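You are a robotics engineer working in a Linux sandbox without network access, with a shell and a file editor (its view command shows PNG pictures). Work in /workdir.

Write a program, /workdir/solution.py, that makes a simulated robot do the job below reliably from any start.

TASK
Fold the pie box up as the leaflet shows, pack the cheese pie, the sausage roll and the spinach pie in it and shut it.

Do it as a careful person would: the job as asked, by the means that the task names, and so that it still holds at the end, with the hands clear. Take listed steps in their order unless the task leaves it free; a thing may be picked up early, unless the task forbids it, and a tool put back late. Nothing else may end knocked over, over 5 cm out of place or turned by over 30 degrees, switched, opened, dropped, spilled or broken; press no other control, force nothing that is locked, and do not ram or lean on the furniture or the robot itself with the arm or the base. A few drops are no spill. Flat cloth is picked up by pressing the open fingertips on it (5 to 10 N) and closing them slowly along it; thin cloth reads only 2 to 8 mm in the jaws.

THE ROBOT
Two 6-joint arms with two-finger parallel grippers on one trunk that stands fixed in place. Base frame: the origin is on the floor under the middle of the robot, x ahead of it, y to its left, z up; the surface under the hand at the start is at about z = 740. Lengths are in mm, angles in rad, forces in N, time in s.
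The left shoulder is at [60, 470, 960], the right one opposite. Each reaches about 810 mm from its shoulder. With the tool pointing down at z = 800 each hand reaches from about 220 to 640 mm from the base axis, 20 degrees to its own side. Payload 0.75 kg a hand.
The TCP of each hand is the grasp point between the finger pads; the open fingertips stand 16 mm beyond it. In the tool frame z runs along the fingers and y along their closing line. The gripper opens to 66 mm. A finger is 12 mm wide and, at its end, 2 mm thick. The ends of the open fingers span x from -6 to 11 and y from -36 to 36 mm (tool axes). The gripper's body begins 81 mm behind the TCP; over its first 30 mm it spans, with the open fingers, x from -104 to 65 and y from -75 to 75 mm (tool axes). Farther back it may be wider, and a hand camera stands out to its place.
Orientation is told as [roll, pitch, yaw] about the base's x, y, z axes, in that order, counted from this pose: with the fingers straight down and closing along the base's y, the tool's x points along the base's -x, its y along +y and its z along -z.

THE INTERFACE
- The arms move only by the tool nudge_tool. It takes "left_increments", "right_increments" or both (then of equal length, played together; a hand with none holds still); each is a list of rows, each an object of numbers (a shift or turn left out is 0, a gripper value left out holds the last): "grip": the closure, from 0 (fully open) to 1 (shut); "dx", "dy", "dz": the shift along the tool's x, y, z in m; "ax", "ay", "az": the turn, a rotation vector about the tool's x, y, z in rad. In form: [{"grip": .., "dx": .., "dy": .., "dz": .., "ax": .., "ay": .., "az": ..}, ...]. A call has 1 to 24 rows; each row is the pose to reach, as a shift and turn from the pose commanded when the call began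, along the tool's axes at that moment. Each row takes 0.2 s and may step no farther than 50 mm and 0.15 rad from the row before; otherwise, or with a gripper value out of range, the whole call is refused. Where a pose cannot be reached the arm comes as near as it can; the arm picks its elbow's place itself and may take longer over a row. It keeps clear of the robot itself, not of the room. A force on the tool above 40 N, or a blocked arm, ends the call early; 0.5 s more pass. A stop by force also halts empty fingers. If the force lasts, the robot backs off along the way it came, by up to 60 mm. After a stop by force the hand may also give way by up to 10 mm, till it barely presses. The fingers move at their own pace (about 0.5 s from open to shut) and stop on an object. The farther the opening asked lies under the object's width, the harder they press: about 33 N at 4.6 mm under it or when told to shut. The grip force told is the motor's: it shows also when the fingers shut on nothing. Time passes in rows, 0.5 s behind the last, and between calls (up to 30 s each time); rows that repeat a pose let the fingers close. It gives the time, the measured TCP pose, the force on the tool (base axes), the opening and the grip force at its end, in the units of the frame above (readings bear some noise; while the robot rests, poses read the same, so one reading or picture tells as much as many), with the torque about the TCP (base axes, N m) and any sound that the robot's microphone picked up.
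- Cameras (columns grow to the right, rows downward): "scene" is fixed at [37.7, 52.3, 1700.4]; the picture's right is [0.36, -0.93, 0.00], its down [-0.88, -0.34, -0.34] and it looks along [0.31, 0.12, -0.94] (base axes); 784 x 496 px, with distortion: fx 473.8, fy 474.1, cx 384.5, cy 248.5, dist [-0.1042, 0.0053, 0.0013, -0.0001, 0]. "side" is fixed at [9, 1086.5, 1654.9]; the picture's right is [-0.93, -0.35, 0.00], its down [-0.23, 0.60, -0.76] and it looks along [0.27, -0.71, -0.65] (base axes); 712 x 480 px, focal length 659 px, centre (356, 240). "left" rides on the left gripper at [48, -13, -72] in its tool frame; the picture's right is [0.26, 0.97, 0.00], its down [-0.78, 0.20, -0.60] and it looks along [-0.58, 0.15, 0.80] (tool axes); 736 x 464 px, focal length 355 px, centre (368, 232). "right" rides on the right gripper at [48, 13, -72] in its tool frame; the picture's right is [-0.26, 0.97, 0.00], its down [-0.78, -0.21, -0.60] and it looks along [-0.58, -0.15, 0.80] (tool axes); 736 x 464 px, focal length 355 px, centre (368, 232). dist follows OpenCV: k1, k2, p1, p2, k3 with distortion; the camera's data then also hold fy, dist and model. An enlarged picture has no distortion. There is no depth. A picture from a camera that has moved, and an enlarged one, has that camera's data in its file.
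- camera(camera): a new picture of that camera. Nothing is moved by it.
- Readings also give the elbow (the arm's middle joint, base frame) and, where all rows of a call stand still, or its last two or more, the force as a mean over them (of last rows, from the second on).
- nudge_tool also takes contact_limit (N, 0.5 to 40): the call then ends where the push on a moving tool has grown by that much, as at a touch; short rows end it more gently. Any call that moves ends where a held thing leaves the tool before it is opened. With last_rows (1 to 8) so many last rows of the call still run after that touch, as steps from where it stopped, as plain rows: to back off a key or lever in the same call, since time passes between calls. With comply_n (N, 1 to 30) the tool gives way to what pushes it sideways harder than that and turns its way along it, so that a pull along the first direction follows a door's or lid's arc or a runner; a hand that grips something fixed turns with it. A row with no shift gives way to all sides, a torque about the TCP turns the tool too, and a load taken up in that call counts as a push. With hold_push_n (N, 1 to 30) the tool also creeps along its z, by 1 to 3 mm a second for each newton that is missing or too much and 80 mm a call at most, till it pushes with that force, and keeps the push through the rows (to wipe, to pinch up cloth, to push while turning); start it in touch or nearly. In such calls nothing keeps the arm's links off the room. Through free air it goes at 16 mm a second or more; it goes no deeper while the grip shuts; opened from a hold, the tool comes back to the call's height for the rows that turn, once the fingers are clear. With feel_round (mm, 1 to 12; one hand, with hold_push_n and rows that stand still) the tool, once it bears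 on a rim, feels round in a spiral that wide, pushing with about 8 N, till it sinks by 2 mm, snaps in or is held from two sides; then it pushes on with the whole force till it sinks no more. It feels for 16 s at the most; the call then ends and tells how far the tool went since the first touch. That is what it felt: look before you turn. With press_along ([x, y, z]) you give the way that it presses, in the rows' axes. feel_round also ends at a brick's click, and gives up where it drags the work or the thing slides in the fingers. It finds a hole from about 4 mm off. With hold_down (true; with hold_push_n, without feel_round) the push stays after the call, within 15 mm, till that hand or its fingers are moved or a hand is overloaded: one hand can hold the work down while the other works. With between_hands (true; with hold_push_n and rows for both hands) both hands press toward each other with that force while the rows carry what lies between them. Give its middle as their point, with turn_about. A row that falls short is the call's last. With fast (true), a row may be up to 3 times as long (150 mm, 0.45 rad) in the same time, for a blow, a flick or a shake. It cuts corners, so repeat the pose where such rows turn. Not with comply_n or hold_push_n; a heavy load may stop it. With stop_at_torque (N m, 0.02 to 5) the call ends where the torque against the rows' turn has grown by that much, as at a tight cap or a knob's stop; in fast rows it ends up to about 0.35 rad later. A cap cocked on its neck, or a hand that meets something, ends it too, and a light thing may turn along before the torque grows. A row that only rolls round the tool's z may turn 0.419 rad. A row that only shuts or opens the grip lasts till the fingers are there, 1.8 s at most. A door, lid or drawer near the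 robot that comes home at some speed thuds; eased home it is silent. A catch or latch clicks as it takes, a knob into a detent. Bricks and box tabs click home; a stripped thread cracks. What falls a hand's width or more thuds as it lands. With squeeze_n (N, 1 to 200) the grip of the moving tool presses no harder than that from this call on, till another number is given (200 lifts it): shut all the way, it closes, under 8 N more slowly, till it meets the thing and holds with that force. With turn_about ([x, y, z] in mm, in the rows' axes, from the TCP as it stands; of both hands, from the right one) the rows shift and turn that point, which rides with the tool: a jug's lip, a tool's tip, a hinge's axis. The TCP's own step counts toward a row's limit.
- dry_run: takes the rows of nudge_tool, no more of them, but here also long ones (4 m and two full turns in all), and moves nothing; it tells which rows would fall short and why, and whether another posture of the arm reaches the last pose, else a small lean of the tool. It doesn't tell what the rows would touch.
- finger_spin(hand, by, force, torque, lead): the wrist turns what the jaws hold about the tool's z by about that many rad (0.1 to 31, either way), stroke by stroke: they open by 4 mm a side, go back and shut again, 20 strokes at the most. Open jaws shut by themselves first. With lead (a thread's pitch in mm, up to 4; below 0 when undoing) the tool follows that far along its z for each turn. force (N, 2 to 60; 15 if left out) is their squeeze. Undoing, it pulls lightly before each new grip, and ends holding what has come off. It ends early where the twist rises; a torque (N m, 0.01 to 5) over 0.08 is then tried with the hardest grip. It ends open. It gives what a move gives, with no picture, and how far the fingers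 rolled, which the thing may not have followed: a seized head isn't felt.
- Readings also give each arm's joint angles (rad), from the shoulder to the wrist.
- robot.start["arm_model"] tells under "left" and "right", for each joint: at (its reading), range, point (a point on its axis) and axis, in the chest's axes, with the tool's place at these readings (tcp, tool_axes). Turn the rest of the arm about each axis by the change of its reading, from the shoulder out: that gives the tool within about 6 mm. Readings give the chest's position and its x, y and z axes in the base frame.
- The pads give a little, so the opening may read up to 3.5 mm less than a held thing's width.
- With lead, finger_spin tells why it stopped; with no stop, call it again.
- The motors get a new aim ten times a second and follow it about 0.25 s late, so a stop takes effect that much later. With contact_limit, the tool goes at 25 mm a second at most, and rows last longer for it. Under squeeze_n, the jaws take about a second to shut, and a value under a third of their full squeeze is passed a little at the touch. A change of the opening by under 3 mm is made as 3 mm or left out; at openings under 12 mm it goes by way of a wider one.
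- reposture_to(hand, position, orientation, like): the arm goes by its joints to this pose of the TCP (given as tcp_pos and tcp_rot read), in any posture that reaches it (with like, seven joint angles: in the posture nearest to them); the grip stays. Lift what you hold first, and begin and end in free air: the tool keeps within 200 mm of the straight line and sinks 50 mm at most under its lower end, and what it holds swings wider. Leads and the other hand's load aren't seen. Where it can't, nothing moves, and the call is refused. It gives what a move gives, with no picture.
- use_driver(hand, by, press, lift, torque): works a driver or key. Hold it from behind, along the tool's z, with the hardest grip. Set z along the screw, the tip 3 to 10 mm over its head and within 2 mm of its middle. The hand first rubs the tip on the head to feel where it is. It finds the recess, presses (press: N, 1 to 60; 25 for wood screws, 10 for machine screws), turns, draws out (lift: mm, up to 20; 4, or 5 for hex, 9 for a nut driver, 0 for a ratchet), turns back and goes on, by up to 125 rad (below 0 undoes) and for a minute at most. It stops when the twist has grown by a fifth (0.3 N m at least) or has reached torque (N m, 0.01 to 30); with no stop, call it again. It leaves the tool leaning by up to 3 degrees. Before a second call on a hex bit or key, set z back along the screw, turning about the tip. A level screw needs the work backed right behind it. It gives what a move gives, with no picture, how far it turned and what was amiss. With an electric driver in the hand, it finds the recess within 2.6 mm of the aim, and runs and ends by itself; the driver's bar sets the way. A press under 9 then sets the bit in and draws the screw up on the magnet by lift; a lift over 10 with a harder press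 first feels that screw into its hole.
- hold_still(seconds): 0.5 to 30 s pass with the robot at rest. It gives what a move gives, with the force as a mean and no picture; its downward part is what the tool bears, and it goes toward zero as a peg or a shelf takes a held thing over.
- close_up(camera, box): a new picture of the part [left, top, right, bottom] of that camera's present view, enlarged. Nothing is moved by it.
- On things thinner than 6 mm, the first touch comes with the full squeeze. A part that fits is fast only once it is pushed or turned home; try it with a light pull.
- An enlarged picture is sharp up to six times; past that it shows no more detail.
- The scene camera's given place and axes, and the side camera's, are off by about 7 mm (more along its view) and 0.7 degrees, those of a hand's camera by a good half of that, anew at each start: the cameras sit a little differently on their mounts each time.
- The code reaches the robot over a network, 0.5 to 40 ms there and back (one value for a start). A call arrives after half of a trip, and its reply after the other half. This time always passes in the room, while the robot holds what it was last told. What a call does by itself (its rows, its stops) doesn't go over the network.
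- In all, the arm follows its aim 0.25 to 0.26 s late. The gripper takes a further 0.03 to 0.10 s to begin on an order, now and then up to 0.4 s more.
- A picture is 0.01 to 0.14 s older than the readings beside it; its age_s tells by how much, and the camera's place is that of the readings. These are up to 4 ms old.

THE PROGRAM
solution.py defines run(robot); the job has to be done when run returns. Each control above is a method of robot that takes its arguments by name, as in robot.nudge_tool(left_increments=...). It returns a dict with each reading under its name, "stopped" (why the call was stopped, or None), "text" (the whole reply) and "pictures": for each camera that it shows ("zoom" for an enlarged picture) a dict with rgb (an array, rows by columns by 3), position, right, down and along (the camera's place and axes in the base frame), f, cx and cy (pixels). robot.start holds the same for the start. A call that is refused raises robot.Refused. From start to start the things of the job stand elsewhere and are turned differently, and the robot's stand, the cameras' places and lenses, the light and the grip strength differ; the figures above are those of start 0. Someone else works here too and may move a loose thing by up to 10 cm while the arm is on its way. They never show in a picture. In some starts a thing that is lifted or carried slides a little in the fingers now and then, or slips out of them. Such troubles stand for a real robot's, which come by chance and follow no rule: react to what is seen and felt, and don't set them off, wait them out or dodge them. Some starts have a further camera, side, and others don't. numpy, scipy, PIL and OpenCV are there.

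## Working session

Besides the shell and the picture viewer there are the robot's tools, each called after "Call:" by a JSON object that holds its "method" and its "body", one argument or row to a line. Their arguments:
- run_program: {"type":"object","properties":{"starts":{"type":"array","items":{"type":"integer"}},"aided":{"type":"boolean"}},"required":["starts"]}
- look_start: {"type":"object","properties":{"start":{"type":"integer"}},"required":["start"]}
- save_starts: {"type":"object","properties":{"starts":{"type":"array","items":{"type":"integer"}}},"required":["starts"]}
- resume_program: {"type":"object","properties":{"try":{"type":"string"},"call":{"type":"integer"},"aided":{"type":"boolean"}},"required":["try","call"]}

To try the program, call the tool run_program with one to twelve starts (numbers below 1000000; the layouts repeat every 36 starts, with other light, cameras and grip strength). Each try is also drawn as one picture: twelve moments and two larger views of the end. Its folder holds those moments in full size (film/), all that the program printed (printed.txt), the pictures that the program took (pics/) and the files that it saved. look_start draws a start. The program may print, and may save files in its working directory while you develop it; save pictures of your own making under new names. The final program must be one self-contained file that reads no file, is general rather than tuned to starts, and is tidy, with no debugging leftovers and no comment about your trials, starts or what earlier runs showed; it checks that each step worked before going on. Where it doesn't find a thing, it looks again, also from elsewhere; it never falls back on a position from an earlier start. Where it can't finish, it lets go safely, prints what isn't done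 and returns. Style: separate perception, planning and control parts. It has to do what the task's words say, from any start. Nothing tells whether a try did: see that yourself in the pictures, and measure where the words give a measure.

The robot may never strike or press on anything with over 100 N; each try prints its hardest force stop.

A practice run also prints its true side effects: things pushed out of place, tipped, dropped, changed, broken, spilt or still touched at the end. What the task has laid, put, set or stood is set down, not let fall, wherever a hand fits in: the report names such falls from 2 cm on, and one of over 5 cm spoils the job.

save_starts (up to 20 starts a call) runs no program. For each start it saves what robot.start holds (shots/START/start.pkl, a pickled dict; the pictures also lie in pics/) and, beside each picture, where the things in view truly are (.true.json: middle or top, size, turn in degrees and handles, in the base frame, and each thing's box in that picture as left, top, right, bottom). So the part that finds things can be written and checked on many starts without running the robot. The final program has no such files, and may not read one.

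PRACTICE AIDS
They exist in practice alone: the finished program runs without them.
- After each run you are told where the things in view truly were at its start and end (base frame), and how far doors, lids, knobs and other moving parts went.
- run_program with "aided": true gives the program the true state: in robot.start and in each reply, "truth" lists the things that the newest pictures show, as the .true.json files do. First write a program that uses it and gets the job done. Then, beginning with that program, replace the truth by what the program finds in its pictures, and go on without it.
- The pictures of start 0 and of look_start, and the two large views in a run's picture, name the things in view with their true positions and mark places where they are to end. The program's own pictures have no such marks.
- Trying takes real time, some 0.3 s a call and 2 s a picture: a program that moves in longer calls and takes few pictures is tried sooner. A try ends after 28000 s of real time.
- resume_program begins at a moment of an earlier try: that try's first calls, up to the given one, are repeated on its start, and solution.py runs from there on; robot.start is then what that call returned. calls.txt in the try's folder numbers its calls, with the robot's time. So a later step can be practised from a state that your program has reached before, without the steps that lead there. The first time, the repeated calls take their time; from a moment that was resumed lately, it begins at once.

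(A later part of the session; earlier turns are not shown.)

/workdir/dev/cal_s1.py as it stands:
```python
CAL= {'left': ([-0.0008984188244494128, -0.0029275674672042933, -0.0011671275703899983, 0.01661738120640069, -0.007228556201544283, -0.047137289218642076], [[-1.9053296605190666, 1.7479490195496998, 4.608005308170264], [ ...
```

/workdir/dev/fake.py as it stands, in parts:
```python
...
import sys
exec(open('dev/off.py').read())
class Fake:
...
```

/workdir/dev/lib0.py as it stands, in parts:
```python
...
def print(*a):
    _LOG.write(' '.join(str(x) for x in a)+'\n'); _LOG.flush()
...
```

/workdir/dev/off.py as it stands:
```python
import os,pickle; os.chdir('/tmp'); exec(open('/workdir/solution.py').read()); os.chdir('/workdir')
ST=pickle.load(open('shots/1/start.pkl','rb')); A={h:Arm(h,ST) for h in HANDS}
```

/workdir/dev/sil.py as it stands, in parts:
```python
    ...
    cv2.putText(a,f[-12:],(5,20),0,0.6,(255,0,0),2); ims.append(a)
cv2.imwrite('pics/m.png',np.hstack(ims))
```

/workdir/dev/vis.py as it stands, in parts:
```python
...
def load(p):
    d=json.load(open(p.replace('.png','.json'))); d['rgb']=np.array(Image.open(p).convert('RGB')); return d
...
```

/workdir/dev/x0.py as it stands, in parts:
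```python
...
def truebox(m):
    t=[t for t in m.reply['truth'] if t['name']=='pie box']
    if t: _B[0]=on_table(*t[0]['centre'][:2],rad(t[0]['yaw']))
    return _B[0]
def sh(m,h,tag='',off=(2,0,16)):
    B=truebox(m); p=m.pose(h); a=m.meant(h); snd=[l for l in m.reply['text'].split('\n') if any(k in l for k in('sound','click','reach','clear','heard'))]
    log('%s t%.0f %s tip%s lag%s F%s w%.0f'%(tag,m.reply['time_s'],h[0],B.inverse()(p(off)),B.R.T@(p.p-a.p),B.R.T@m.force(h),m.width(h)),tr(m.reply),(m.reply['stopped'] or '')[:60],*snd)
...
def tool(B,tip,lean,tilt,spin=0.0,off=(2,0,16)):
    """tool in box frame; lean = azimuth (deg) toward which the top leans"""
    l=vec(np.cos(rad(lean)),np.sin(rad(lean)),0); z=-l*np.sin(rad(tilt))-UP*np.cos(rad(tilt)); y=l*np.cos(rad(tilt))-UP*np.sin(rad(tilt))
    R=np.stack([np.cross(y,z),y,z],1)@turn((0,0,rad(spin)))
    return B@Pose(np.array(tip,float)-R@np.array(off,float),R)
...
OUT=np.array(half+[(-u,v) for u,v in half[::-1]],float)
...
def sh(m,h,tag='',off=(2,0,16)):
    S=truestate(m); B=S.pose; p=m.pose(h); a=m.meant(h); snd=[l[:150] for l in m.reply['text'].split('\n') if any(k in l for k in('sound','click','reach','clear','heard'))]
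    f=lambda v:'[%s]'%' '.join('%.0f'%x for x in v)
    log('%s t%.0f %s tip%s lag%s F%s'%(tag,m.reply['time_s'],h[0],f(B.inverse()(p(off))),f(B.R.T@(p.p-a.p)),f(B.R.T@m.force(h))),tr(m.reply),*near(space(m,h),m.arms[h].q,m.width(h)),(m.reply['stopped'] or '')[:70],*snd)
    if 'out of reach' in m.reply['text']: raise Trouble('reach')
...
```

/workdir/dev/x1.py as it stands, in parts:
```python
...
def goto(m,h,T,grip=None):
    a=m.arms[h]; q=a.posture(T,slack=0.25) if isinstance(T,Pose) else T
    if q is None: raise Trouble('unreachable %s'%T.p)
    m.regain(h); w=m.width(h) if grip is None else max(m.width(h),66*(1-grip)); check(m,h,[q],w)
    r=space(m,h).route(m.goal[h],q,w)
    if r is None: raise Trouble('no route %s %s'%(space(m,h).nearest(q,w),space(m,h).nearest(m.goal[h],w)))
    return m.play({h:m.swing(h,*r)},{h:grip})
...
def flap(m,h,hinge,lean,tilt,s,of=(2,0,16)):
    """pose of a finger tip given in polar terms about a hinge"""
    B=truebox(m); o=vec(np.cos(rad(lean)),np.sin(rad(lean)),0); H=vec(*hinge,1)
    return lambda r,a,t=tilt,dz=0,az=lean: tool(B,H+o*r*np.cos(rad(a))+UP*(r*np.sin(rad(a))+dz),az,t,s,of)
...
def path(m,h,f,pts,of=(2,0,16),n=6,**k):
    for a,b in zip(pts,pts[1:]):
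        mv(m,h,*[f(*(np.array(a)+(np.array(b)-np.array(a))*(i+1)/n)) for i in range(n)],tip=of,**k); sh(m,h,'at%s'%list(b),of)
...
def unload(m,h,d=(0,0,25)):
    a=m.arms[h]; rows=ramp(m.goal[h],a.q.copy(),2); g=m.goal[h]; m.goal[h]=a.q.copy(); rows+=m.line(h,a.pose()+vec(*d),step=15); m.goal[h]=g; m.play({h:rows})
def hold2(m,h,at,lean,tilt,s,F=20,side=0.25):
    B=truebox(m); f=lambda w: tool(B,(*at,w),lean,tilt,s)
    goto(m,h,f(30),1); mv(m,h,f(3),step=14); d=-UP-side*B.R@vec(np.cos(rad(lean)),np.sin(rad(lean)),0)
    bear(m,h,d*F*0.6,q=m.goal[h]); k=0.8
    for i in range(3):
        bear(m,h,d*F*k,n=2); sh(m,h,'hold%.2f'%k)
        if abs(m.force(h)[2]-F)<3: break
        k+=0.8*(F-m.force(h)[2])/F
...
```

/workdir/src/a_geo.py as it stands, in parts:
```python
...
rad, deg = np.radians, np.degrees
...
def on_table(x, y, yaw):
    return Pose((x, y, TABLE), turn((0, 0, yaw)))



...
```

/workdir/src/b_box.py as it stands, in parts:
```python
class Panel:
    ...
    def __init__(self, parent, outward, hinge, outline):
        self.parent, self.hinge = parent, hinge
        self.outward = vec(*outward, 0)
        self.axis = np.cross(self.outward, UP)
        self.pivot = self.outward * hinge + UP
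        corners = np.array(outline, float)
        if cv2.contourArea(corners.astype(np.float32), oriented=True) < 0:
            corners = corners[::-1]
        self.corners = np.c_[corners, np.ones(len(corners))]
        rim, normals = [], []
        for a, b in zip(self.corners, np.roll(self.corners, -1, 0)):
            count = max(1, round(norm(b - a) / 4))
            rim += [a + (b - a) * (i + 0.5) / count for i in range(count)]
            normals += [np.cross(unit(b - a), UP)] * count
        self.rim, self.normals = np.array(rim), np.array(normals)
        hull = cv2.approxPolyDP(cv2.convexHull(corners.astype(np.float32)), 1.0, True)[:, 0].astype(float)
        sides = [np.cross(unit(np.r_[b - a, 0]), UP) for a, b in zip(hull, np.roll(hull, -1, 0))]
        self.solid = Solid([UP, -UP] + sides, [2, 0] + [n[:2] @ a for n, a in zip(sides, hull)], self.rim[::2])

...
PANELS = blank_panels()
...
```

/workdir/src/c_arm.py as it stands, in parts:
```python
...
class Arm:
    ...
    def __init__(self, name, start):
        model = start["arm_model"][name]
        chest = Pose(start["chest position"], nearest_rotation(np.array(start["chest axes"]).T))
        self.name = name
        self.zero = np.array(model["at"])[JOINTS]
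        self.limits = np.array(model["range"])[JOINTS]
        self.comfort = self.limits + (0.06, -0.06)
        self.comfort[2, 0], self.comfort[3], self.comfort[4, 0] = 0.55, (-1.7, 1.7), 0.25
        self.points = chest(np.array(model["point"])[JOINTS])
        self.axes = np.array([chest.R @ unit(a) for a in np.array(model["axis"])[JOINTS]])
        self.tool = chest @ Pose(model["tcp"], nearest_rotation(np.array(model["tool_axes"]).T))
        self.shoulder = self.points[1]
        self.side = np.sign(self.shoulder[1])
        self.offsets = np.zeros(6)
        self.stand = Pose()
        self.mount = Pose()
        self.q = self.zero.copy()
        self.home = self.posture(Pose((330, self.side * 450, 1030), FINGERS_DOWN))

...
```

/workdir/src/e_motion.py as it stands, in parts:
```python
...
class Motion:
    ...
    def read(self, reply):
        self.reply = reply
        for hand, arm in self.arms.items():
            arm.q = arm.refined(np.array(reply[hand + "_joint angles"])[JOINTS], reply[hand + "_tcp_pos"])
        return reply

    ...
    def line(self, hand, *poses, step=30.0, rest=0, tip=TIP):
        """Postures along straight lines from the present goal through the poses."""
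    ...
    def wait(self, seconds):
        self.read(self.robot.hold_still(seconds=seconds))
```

View /workdir/pics/leaflet.png

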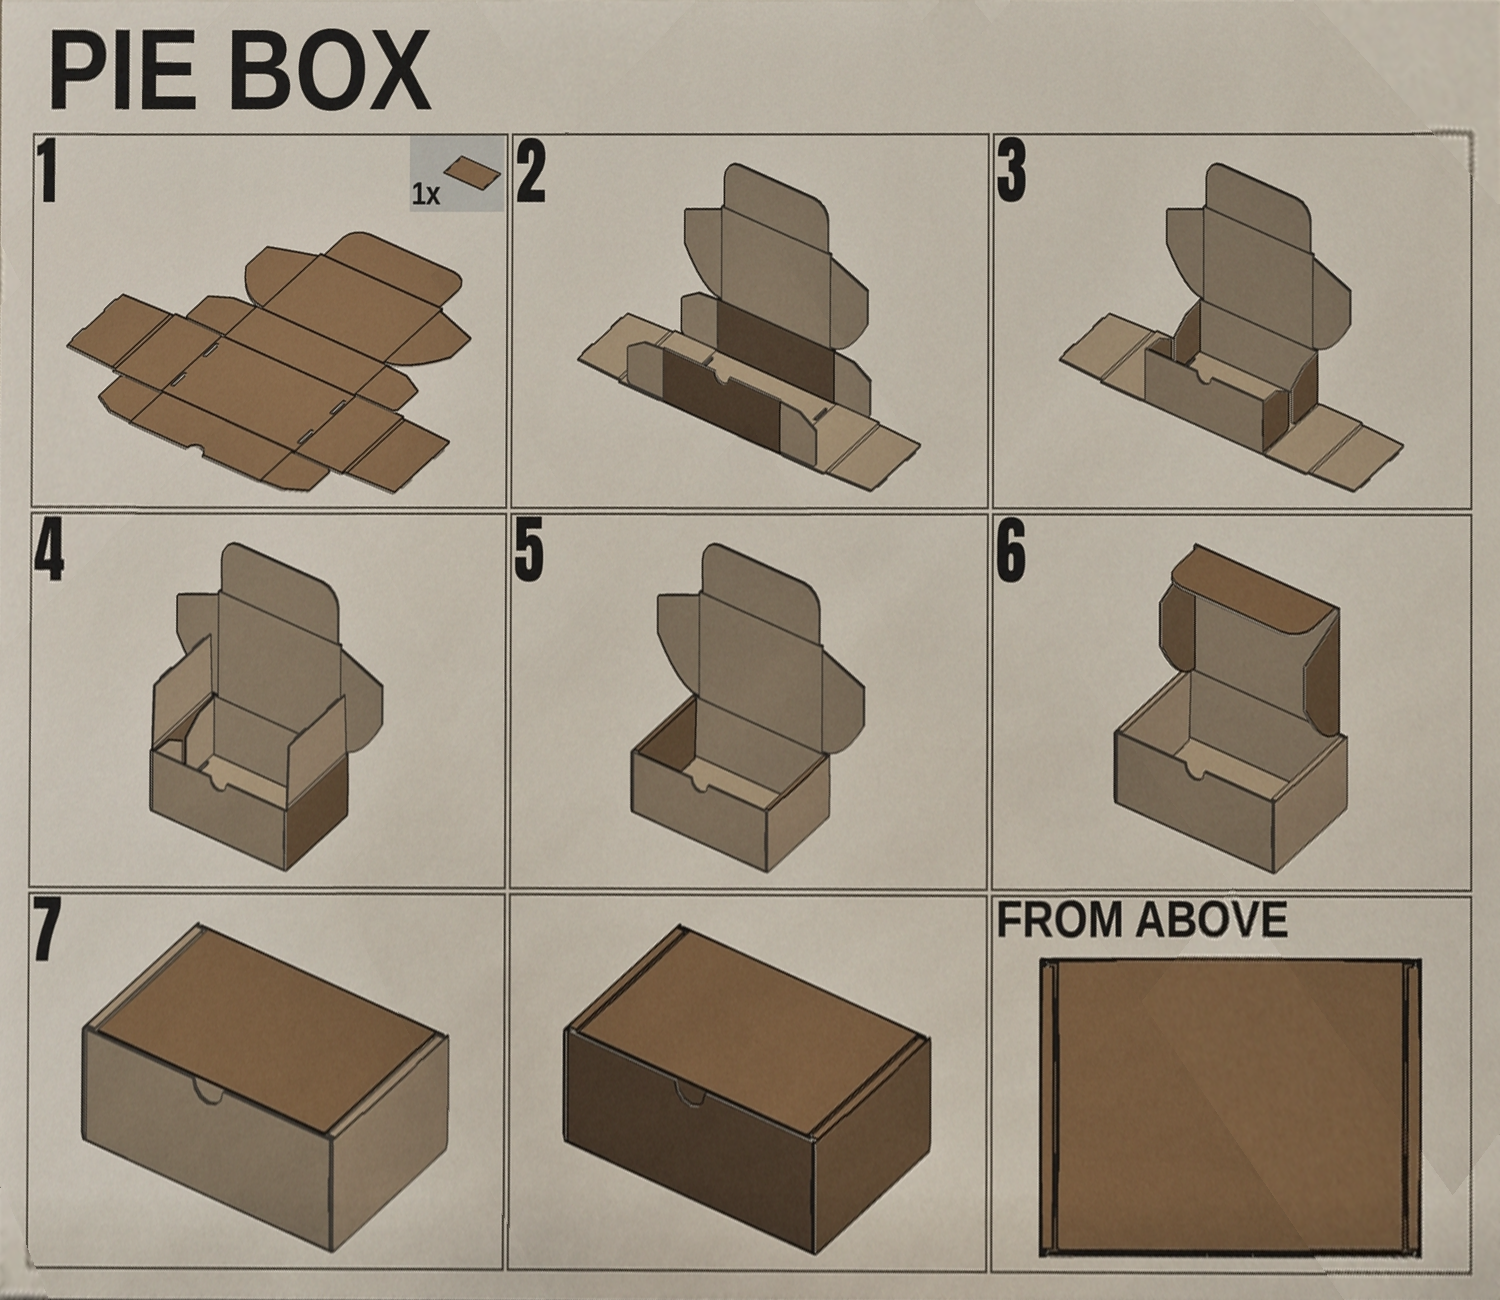

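View /workdir/start0/pics/000_scene.png

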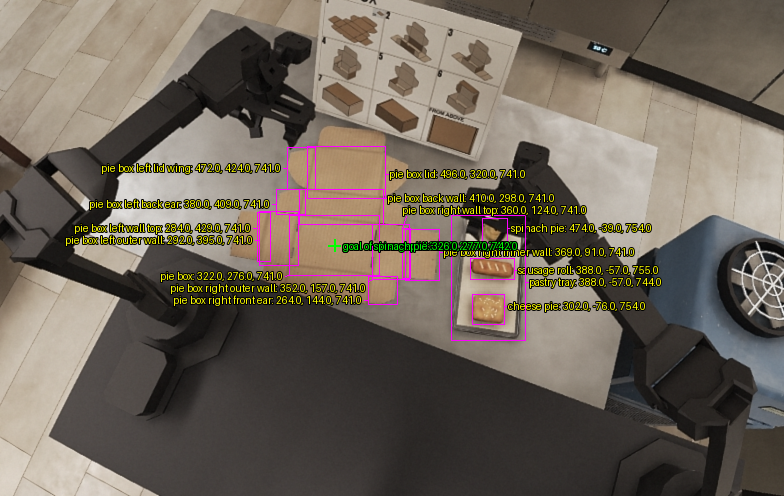

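View /workdir/pics/blank.png

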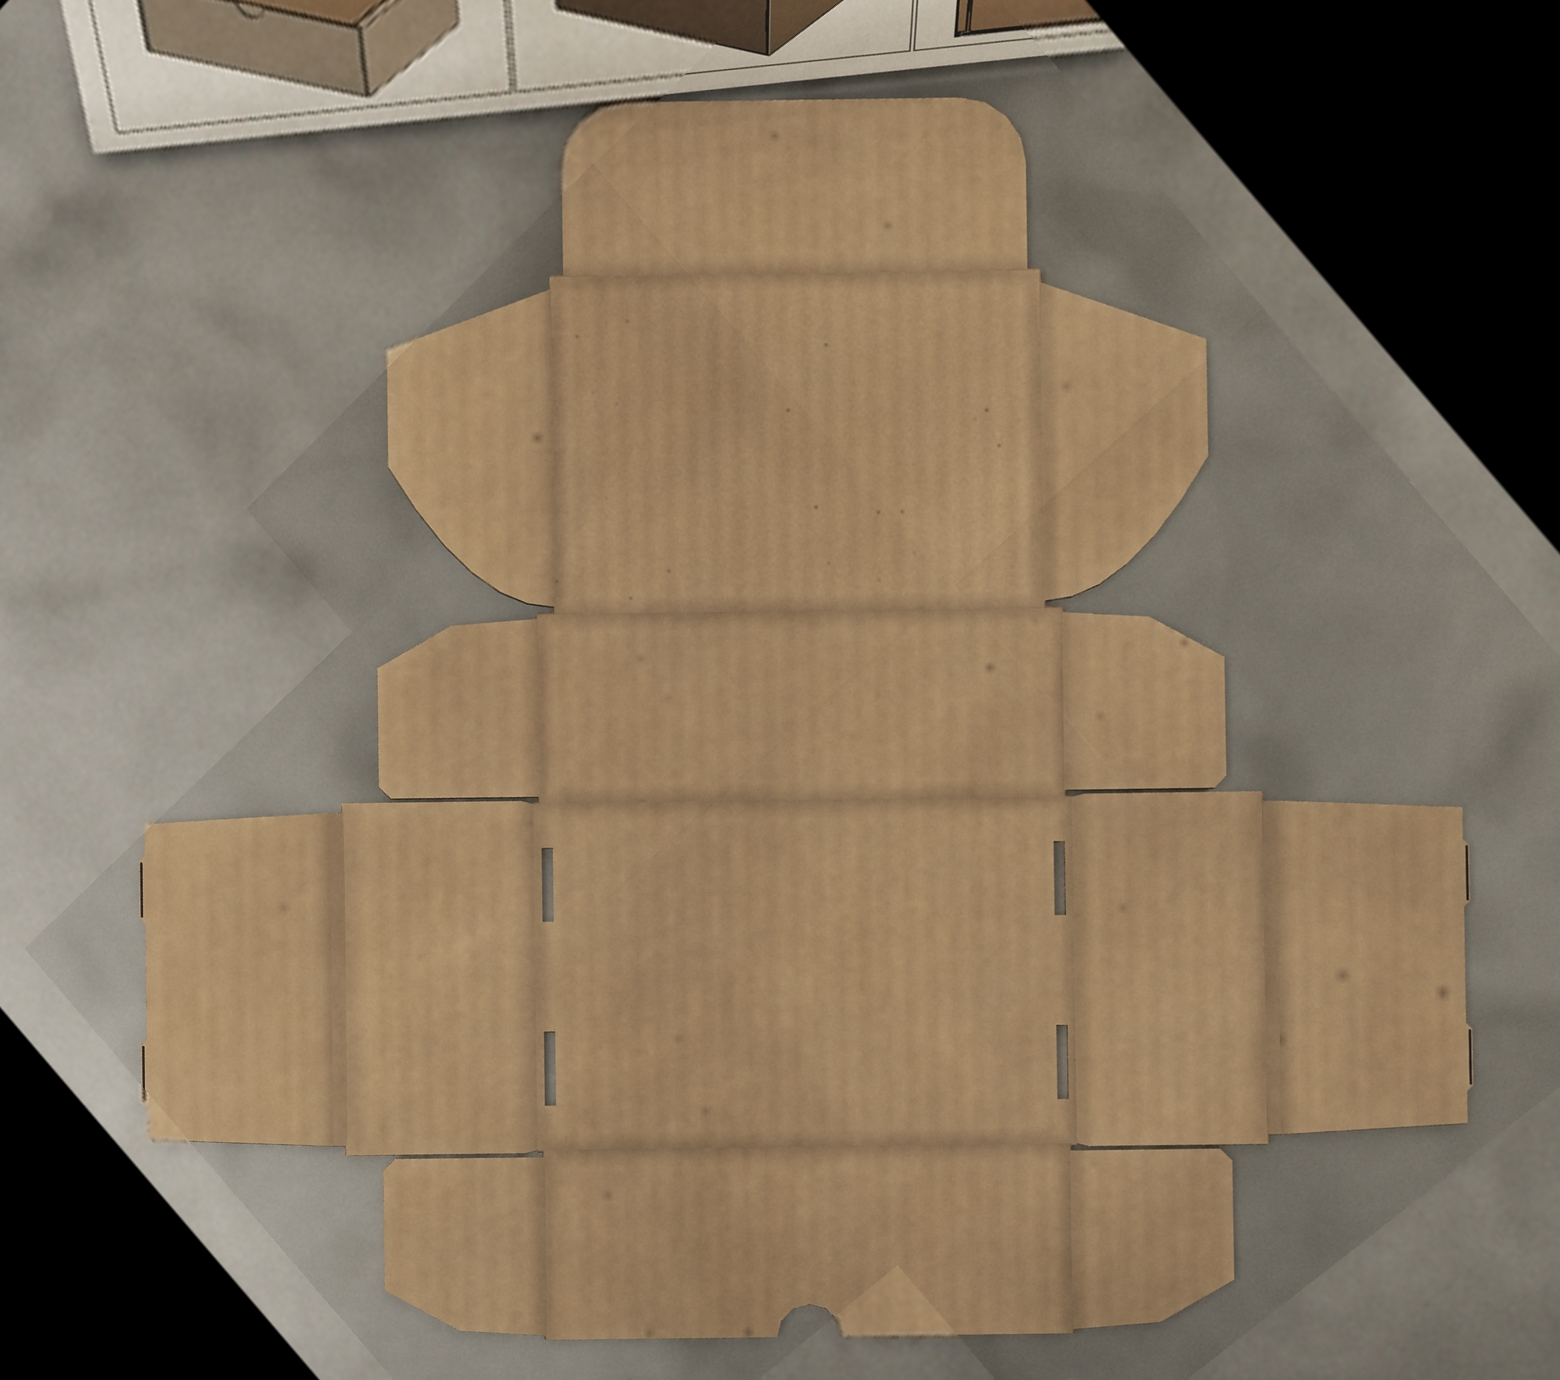

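```bash
cd /workdir && cat > /tmp/lay.py <<'E'
import json,glob,numpy as np,cv2
img=np.full((4*330,5*300,3),255,np.uint8)
exec(open('dev/off.py').read())
for s in range(20):
    T={t['name']:t for t in json.load(open(glob.glob('shots/%d/pics/*scene.true.json'%s)[0]))} if isinstance(json.load(open(glob.glob('shots/%d/pics/*scene.true.json'%s)[0])),list) else None
    if T is None: print(json.load(open(glob.glob('shots/%d/pics/*scene.true.json'%s)[0])).keys()); break
    o=np.array([300*(s%5)+165,330*(s//5)+300]); P=lambda p:np.int32(o+np.array(p)[...,[1,0]]*-0.3)
    b=T['pie box']; B=on_table(*b['centre'][:2],rad(b['yaw']))
    cv2.polylines(img,[P(B(np.c_[OUT,OUT[:,0]*0]))],True,(0,80,160))
    t=T.get('pastry tray')
    if t:
        Q=on_table(*t['centre'][:2],rad(t['yaw'])); a,c=np.array(t['size'][:2])/2
        cv2.polylines(img,[P(Q([(a,c,0),(a,-c,0),(-a,-c,0),(-a,c,0)]))],True,(0,0,0))
    cv2.line(img,tuple(P((184,500))),tuple(P((184,-440))),(0,0,0)); cv2.line(img,tuple(P((184,0))),tuple(P((650,0))),(200,200,200))
    for n in T:
        if 'leaf' in n or 'instr' in n: print(n,T[n])
    cv2.putText(img,str(s),tuple(P((750,400))),0,0.6,(0,0,0))
    print(s,b['centre'][:2],b['yaw'],t and (t['centre'][:2],t['yaw']))
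cv2.imwrite('pics/lay.png',img)
E
python3 /tmp/lay.py; tail -3 runs/038_start1/calls.txt | cut -c1-150
```

```text
dict_keys(['time_s', 'things'])
102 193.1 s nudge_tool
103 194.6 s nudge_tool
104 194.6 s close_up
```

```bash
cd /workdir && sed -i "s/^    T={t.*/    T={t['name']:t for t in json.load(open(glob.glob('shots\/%d\/pics\/*scene.true.json'%s)[0]))['things']}/" /tmp/lay.py && python3 /tmp/lay.py | cut -c1-150
```

```text
0 [322.0, 276.0] -76.0 ([388.0, -57.0], -78.0)
1 [371.0, 172.0] -96.0 ([455.0, -255.0], 54.0)
2 [310.0, 160.0] -111.0 ([382.0, -193.0], -175.0)
3 [343.0, 175.0] -70.0 ([381.0, -159.0], -163.0)
4 [361.0, 217.0] -76.0 ([408.0, -161.0], -85.0)
5 [319.0, 163.0] -57.0 ([363.0, -197.0], -124.0)
6 [361.0, 111.0] -65.0 ([455.0, -234.0], 106.0)
7 [301.0, 275.0] -129.0 None
8 [362.0, 20.0] -126.0 None
9 [384.0, 315.0] -69.0 None
10 [351.0, 91.0] -82.0 ([388.0, -267.0], -109.0)
11 [345.0, 310.0] -81.0 ([450.0, -110.0], -70.0)
12 [372.0, 92.0] -66.0 ([422.0, -263.0], -169.0)
13 [361.0, 277.0] -72.0 ([354.0, -155.0], 161.0)
14 [307.0, 180.0] -98.0 ([459.0, -136.0], -114.0)
15 [361.0, 146.0] -85.0 ([409.0, -246.0], 73.0)
16 [308.0, 130.0] -88.0 ([363.0, -268.0], -101.0)
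17 [318.0, 54.0] -116.0 ([355.0, -257.0], -105.0)
18 [402.0, 286.0] -104.0 None
19 [295.0, 202.0] -95.0 ([443.0, -72.0], -75.0)
```

View /workdir/pics/lay.png

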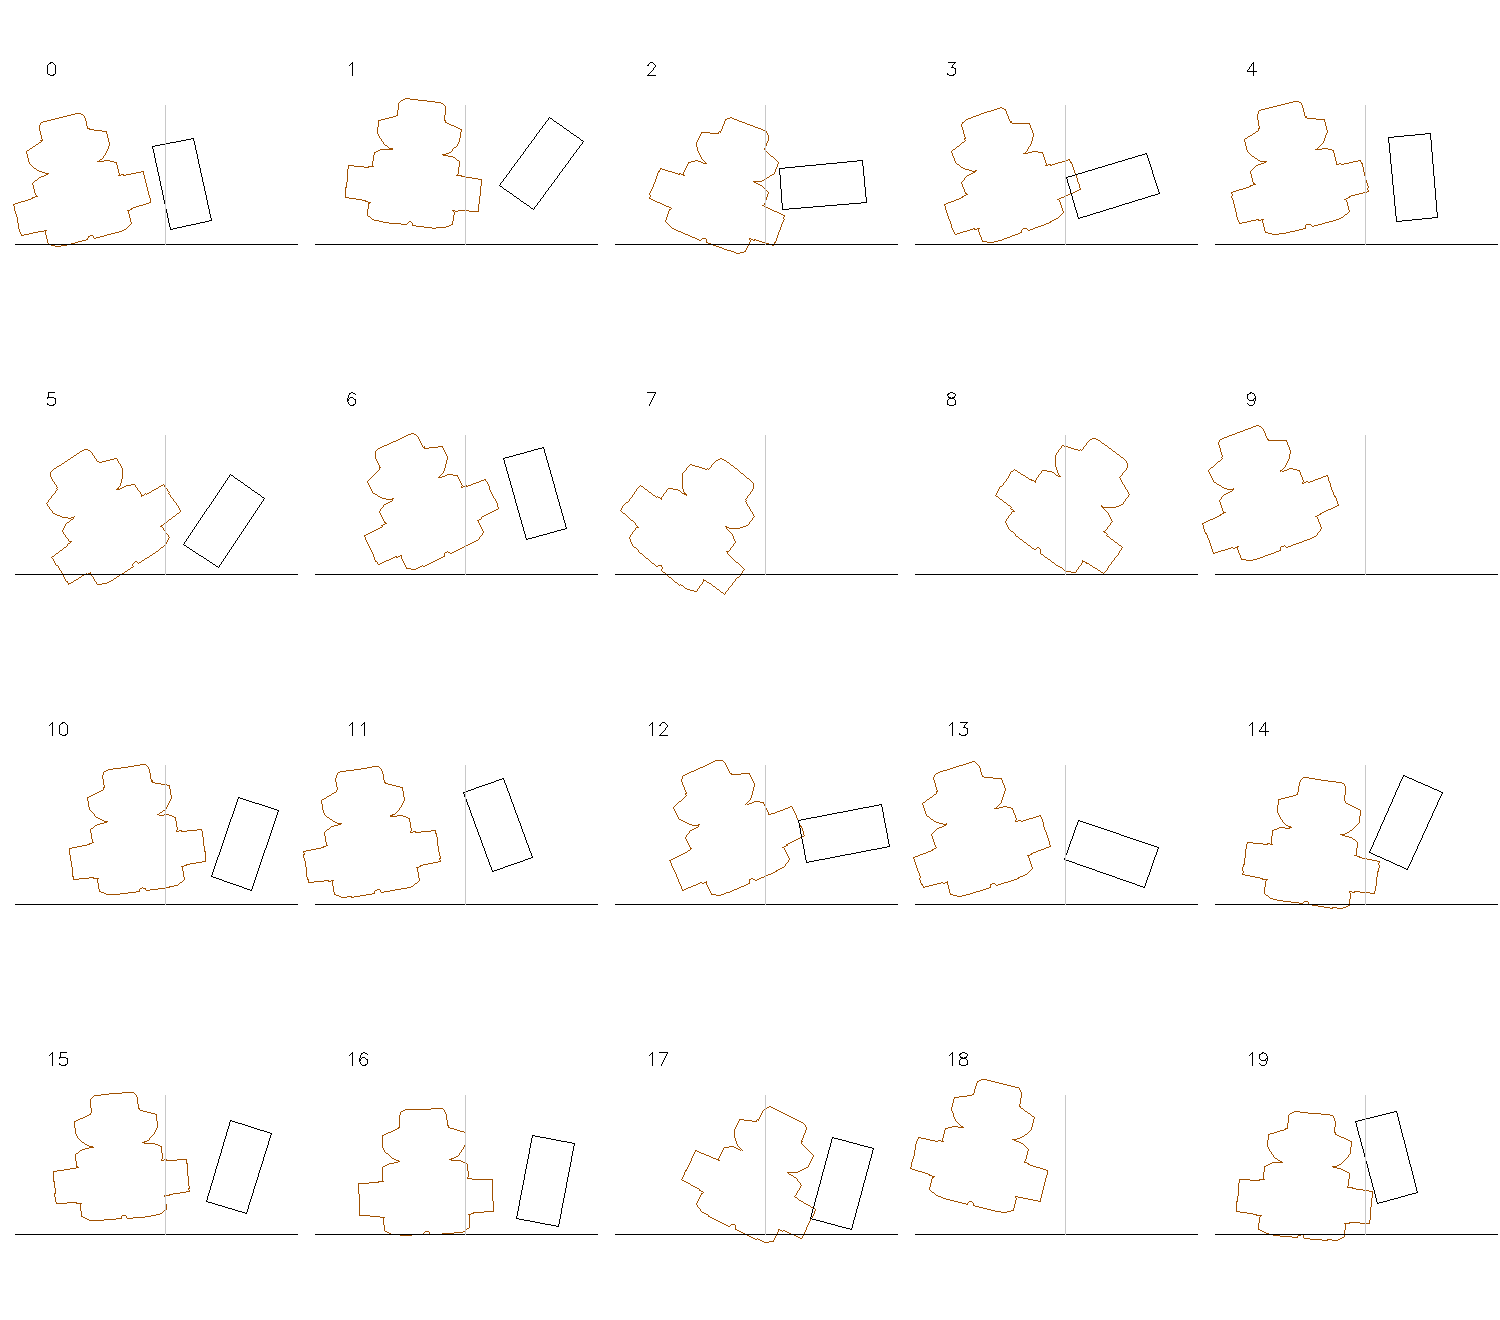

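```bash
cd /workdir && cat > /tmp/top.py <<'E'
import pickle,numpy as np,cv2,sys
tiles=[]
for s in range(20):
    st=pickle.load(open('shots/%d/start.pkl'%s,'rb')); d=st['pictures']['scene']
    xs=np.arange(950,-150,-3.5); ys=np.arange(950,-100,-3.5); Y,X=np.meshgrid(ys,xs); P=np.stack([X,Y,X*0+740],-1).reshape(-1,3)
    R=np.array([d['right'],d['down'],d['along']]); q=(P-d['position'])@R.T
    K=np.array([[d['f'],0,d['cx']],[0,d.get('fy',d['f']),d['cy']],[0,0,1]])
    p=cv2.projectPoints(q,np.zeros(3),np.zeros(3),K,np.array(d.get('dist',[0]*5),float))[0].reshape(*X.shape,2).astype(np.float32)
    t=cv2.remap(d['rgb'],p[...,0],p[...,1],cv2.INTER_LINEAR)[...,::-1].copy()
    for y in(600,): cv2.line(t,(int((950-y)/3.5),0),(int((950-y)/3.5),12),(0,0,255))
    cv2.putText(t,str(s),(5,20),0,0.6,(0,0,255),2); tiles.append(t)
cv2.imwrite('pics/m.png',np.vstack([np.hstack(tiles[i:i+5]) for i in range(0,20,5)]))
E
python3 /tmp/top.py
```

```text
(no output)
```

View /workdir/pics/m.png

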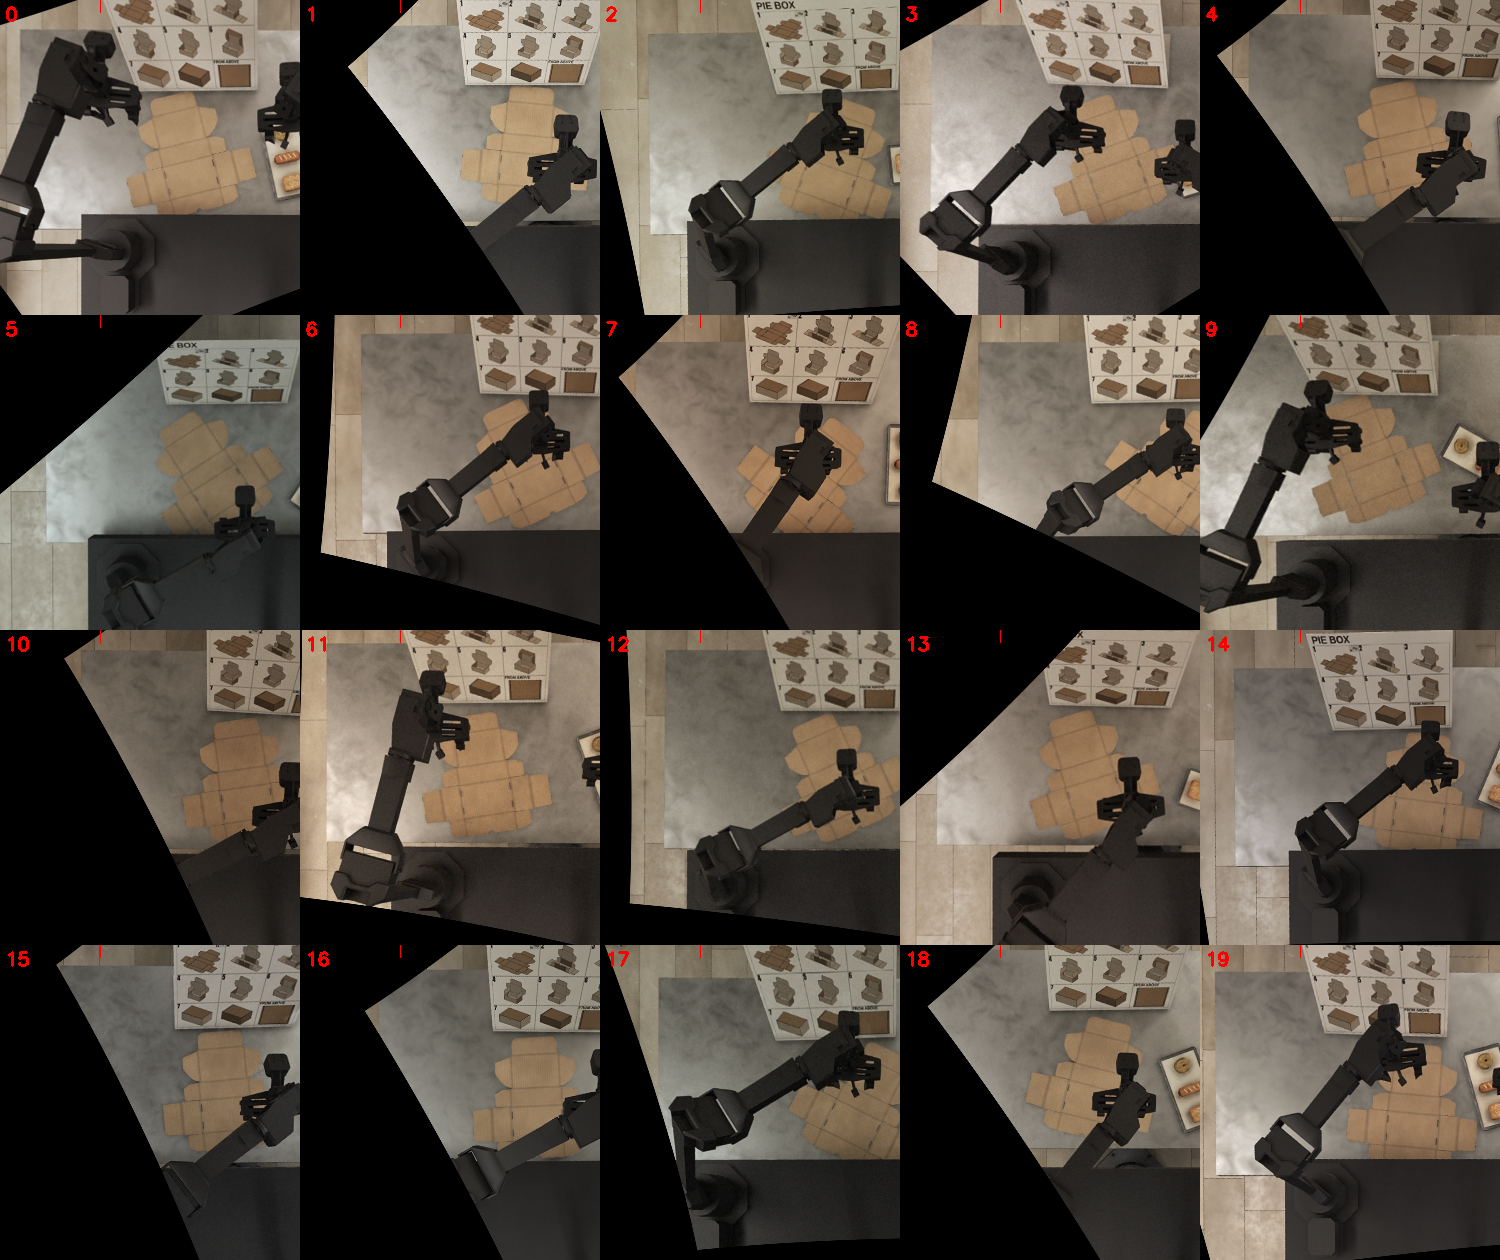

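View /workdir/start0/pics/000_side.png

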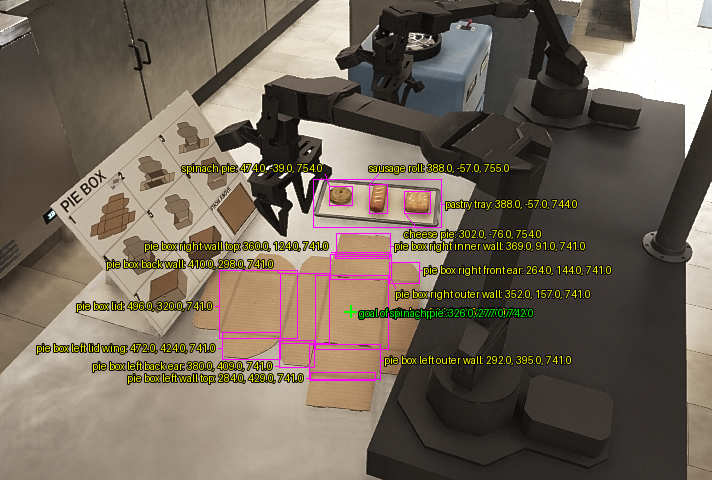

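```bash
cd /workdir
sed -i 's/hull = cv2.approxPolyDP(cv2.convexHull(corners.astype(np.float32)), 1.0, True)/hull = cv2.approxPolyDP(cv2.convexHull(corners.astype(np.float32)), 2.0, True)/' src/b_box.py
cat > dev/e10.py <<'E'
def go(m):
    B=truebox(m); unload(m,'right',(0,0,50)); hold2(m,'right',(-20,-112),-90,42,0,F=12); B=truebox(m)
    goto(m,'left',tool(B,(0,270,42),90,60,0),1); sh(m,'left')
    f=flap(m,'left',(0,58.5),90,46,0)
    path(m,'left',f,[(215,11,60),(100,24,62),(58,42,64),(52,60,62)],n=4)
    for T in(0,10,30,90):
        path(m,'left',f,[(52,60,62),(48,108,50)],n=4)
        for i in range(0,T,30): m.wait(min(T,30))
        sh(m,'left','dwell%d'%T)
        path(m,'left',f,[(48,108,50),(58,42,64)],n=4); m.wait(3); sh(m,'left','3s'); m.wait(20); sh(m,'left','23s')
E
./mk dev/cal_s1.py dev/x1.py dev/e10.py; python3 -c "
exec(open('dev/off.py').read())
for n,p in PANELS.items():
    s=p.solid; P=np.random.rand(40000,3)*(600,600,0)-(300,300,-1); ins=P[((P@s.normals.T-s.offsets).max(1)<0)]; print(n,ins.min(0)[:2],ins.max(0)[:2]) if len(ins) else print(n)
" | head -8
```

```text
floor [-90.6 -58.5] [90.7 58.4]
front [ -88.  -122.6] [ 88.3 -58.5]
back [-88.4  58.6] [ 88.5 122.7]
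lid [-83.  122.8] [ 82.9 236.5]
tuck [-78.2 236.5] [ 78.3 294.6]
left front ear [-142.8 -119.9] [-88.9 -60.3]
left back ear [-142.5   60.7] [-88.6 120.2]
left outer [-154.8  -59.4] [-90.7  59.4]
```

Call:
{"method": "resume_program", "body": {
  "try": "runs/036_start1",
  "call": 75,
  "aided": true
}}

```text
start 1: the program ran to its end; ended at 405 s after 34 calls; force stops 0; side effects: pie box front is still touched; pie box lid is still touched; picture: runs/039_start1/film.png
truly, at the start (base frame, mm): pie box middle [371.0, 172.0, 741.0], turned -96.0 degrees; cheese pie middle [526.0, -306.0, 754.0], turned 54.0 degrees; pie box inside top [375.0, 171.0, 742.0], turned -96.0 degrees; sausage roll middle [455.0, -255.0, 755.0], turned 54.0 degrees; spinach pie middle [383.0, -203.0, 754.0], turned 54.0 degrees; pastry tray middle [455.0, -255.0, 744.0], turned 54.0 degrees; pie box front wall middle [281.0, 181.0, 741.0], turned to 0.0 degrees (shut 90.0, open 0.0); pie box right front ear middle [271.0, 67.0, 741.0], turned to -0.0 degrees (shut 90.0, open 0.0); pie box right outer wall middle [359.0, 49.0, 741.0], turned to -0.0 degrees (shut 90.0, open 0.0); pie box right wall top middle [356.0, 15.0, 741.0], turned to 0.0 degrees (shut 90.0, open 0.0); pie box back wall middle [461.0, 163.0, 741.0], turned to -0.0 degrees (shut 90.0, open 0.0); pie box right back ear middle [448.0, 49.0, 741.0], turned to 0.0 degrees (shut 90.0, open 0.0); pie box right inner wall middle [352.0, -18.0, 741.0], turned to 0.0 degrees (shut 90.0, open 0.0); pie box left front ear middle [294.0, 294.0, 741.0], turned to -0.0 degrees (shut 90.0, open 0.0); pie box left outer wall middle [383.0, 294.0, 741.0], turned to -0.0 degrees (shut 90.0, open 0.0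); pie box left back ear middle [471.0, 277.0, 741.0], turned to 0.0 degrees (shut 90.0, open 0.0)
truly, at the end (base frame, mm): pie box middle [376.0, 177.0, 741.0], turned -13.0 degrees; cheese pie middle [526.0, -306.0, 754.0], turned 54.0 degrees; pie box inside top [377.0, 181.0, 742.0], turned -13.0 degrees; sausage roll middle [455.0, -255.0, 755.0], turned 54.0 degrees; spinach pie middle [383.0, -203.0, 754.0], turned 54.0 degrees; pie box front wall middle [356.0, 89.0, 741.0], turned to -0.0 degrees (shut 90.0, open 0.0); pie box back wall middle [394.0, 251.0, 768.0], turned to 57.0 degrees (shut 90.0, open 0.0); pie box lid middle [405.0, 298.0, 843.0], turned to 0.4 degrees (shut 90.0, open 0.0); pie box left front ear middle [245.0, 117.0, 741.0], turned to 0.1 degrees (shut 90.0, open 0.0); pie box right lid wing middle [509.0, 274.0, 844.0], turned to 0.0 degrees (shut 90.0, open 0.0); pie box right back ear middle [505.0, 223.0, 767.0], turned to 0.0 degrees (shut 90.0, open 0.0); pie box left lid wing middle [301.0, 323.0, 844.0], turned to 0.0 degrees (shut 90.0, open 0.0); pie box left back ear middle [282.0, 276.0, 767.0], turned to 0.1 degrees (shut 90.0, open 0.0); pie box tuck flap middle [414.0, 335.0, 919.0], turned to 17.6 degrees (shut 90.0, open 0.0); pie box right front ear middle [467.0, 64.0, 741.0], turned to 0.1 degrees (shut 90.0, open 0.0); pie box left outer wall middle [257.0, 205.0, 741.0], turned to 0.0 degrees (shut 90.0, open 0.0)
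truly, parts that move: pie box front wall turns from 90 (shut) to 0 (open) degrees: 0 at the start, 0 to 0.9 on the way, -0 at the end; pie box right front ear turns from 90 (shut) to 0 (open) degrees: -0 at the start, -0 to 0.1 on the way, 0.1 at the end; pie box right outer wall turns from 90 (shut) to 0 (open) degrees: -0 at the start, -0 to 0.1 on the way, 0 at the end; pie box right wall top turns from 90 (shut) to 0 (open) degrees: 0 at the start, 0 to 0 on the way, 0 at the end; pie box back wall turns from 90 (shut) to 0 (open) degrees: -0 at the start, -0 to 107.4 on the way, 57 at the end; pie box right back ear turns from 90 (shut) to 0 (open) degrees: 0 at the start, 0 to 0.1 on the way, 0 at the end; pie box right inner wall turns from 90 (shut) to 0 (open) degrees: 0 at the start, 0 to 0 on the way, 0 at the end; pie box left front ear turns from 90 (shut) to 0 (open) degrees: -0 at the start, -0 to 0.1 on the way, 0.1 at the end
```

```bash
cd /workdir && W=150 ./lg 30
```

```text
runs/039_start1
hold0.80 t156 r tip[-23 -111 5] lag[5 8 16] F[-2 -8 15] box(376,175,-13) BW=43 LT=0 TK=17 deck/housing:2 
 t160 l tip[-1 268 41] lag[-1 -1 -1] F[-3 -3 2] box(376,176,-13) BW=43 LT=0 TK=17 
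at[100, 24, 62] t162 l tip[1 147 40] lag[1 -3 -2] F[3 1 -3] box(376,176,-13) BW=45 TK=17 tuck/rail:0 
at[58, 42, 64] t163 l tip[1 103 40] lag[1 1 1] F[2 0 1] box(376,176,-13) BW=57 LID=0 TK=17 lid/rail:0 tuck/rail:1 
at[52, 60, 62] t165 l tip[-0 86 43] lag[-0 2 -3] F[4 1 -4] box(376,176,-13) BW=63 LID=1 TK=17 back/-finger:3 lid/rail:0 
at[48, 108, 50] t166 l tip[2 47 43] lag[2 4 -4] F[3 1 -3] box(376,176,-13) TILT1 BW=105 FW=0 back/+finger:0 
dwell0 t166 l tip[2 47 43] lag[2 4 -4] F[3 1 -3] box(376,176,-13) TILT1 BW=105 FW=0 back/+finger:0 
at[58, 42, 64] t167 l tip[2 102 40] lag[2 1 0] F[-3 -1 2] box(376,176,-13) BW=57 TK=17 lid/rail:0 tuck/rail:1 
3s t171 l tip[2 102 40] lag[2 1 0] F[-3 -1 2] box(376,176,-13) BW=57 TK=17 lid/rail:0 tuck/rail:2 
23s t191 l tip[4 103 39] lag[3 1 -0] F[-0 -1 1] box(376,176,-13) BW=57 TK=17 lid/rail:0 tuck/rail:2 
at[48, 108, 50] t193 l tip[1 48 42] lag[1 4 -5] F[4 1 -3] box(376,176,-13) TILT1 BW=105 FW=0 LID=0 back/-finger:0 
dwell10 t204 l tip[0 48 42] lag[0 4 -5] F[2 2 -1] box(376,176,-13) BW=106 LID=0 back/-finger:0 
at[58, 42, 64] t205 l tip[3 102 38] lag[2 1 -2] F[-4 -2 2] box(376,177,-13) BW=57 TK=17 lid/rail:0 tuck/rail:3 
3s t208 l tip[3 102 38] lag[3 1 -2] F[-3 -1 3] box(376,177,-13) BW=56 TK=17 lid/rail:0 tuck/rail:2 
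23s t229 l tip[5 103 37] lag[5 2 -2] F[-1 -1 2] box(376,177,-13) BW=56 TK=17 lid/rail:0 tuck/rail:2 
at[48, 108, 50] t230 l tip[1 46 44] lag[1 3 -3] F[3 2 -3] box(376,177,-13) TILT1 BW=106 FW=0 LID=0 back/+finger:0 
dwell30 t261 l tip[0 45 45] lag[-0 2 -1] F[1 2 -1] box(376,177,-13) BW=107 back/+finger:0 
at[58, 42, 64] t262 l tip[2 103 38] lag[2 2 -2] F[-5 -0 2] box(376,177,-13) BW=57 LID=0 TK=17 lid/rail:0 tuck/rail:2 
3s t266 l tip[2 103 38] lag[2 2 -2] F[-2 -1 2] box(376,177,-13) BW=56 LID=0 TK=17 lid/rail:0 tuck/rail:2 
23s t286 l tip[4 103 38] lag[4 3 -2] F[-1 0 1] box(376,177,-13) BW=56 LID=0 TK=17 lid/rail:0 tuck/rail:2 
at[48, 108, 50] t288 l tip[0 47 43] lag[-0 4 -3] F[4 1 -3] box(376,177,-13) BW=105 LID=0 back/+finger:0 
dwell90 t380 l tip[-1 45 47] lag[-1 2 0] F[1 0 -0] box(376,177,-13) BW=107 LID=0 back/-finger:0 
at[58, 42, 64] t381 l tip[2 103 41] lag[2 2 1] F[-3 -2 2] box(376,177,-13) BW=57 TK=17 lid/rail:0 tuck/rail:1 
3s t384 l tip[2 103 41] lag[2 2 1] F[-3 -1 2] box(376,177,-13) BW=57 TK=17 lid/rail:0 tuck/rail:1 
23s t405 l tip[4 104 40] lag[3 3 1] F[-1 1 0] box(376,177,-13) BW=57 TK=17 lid/rail:0 tuck/rail:1 
```

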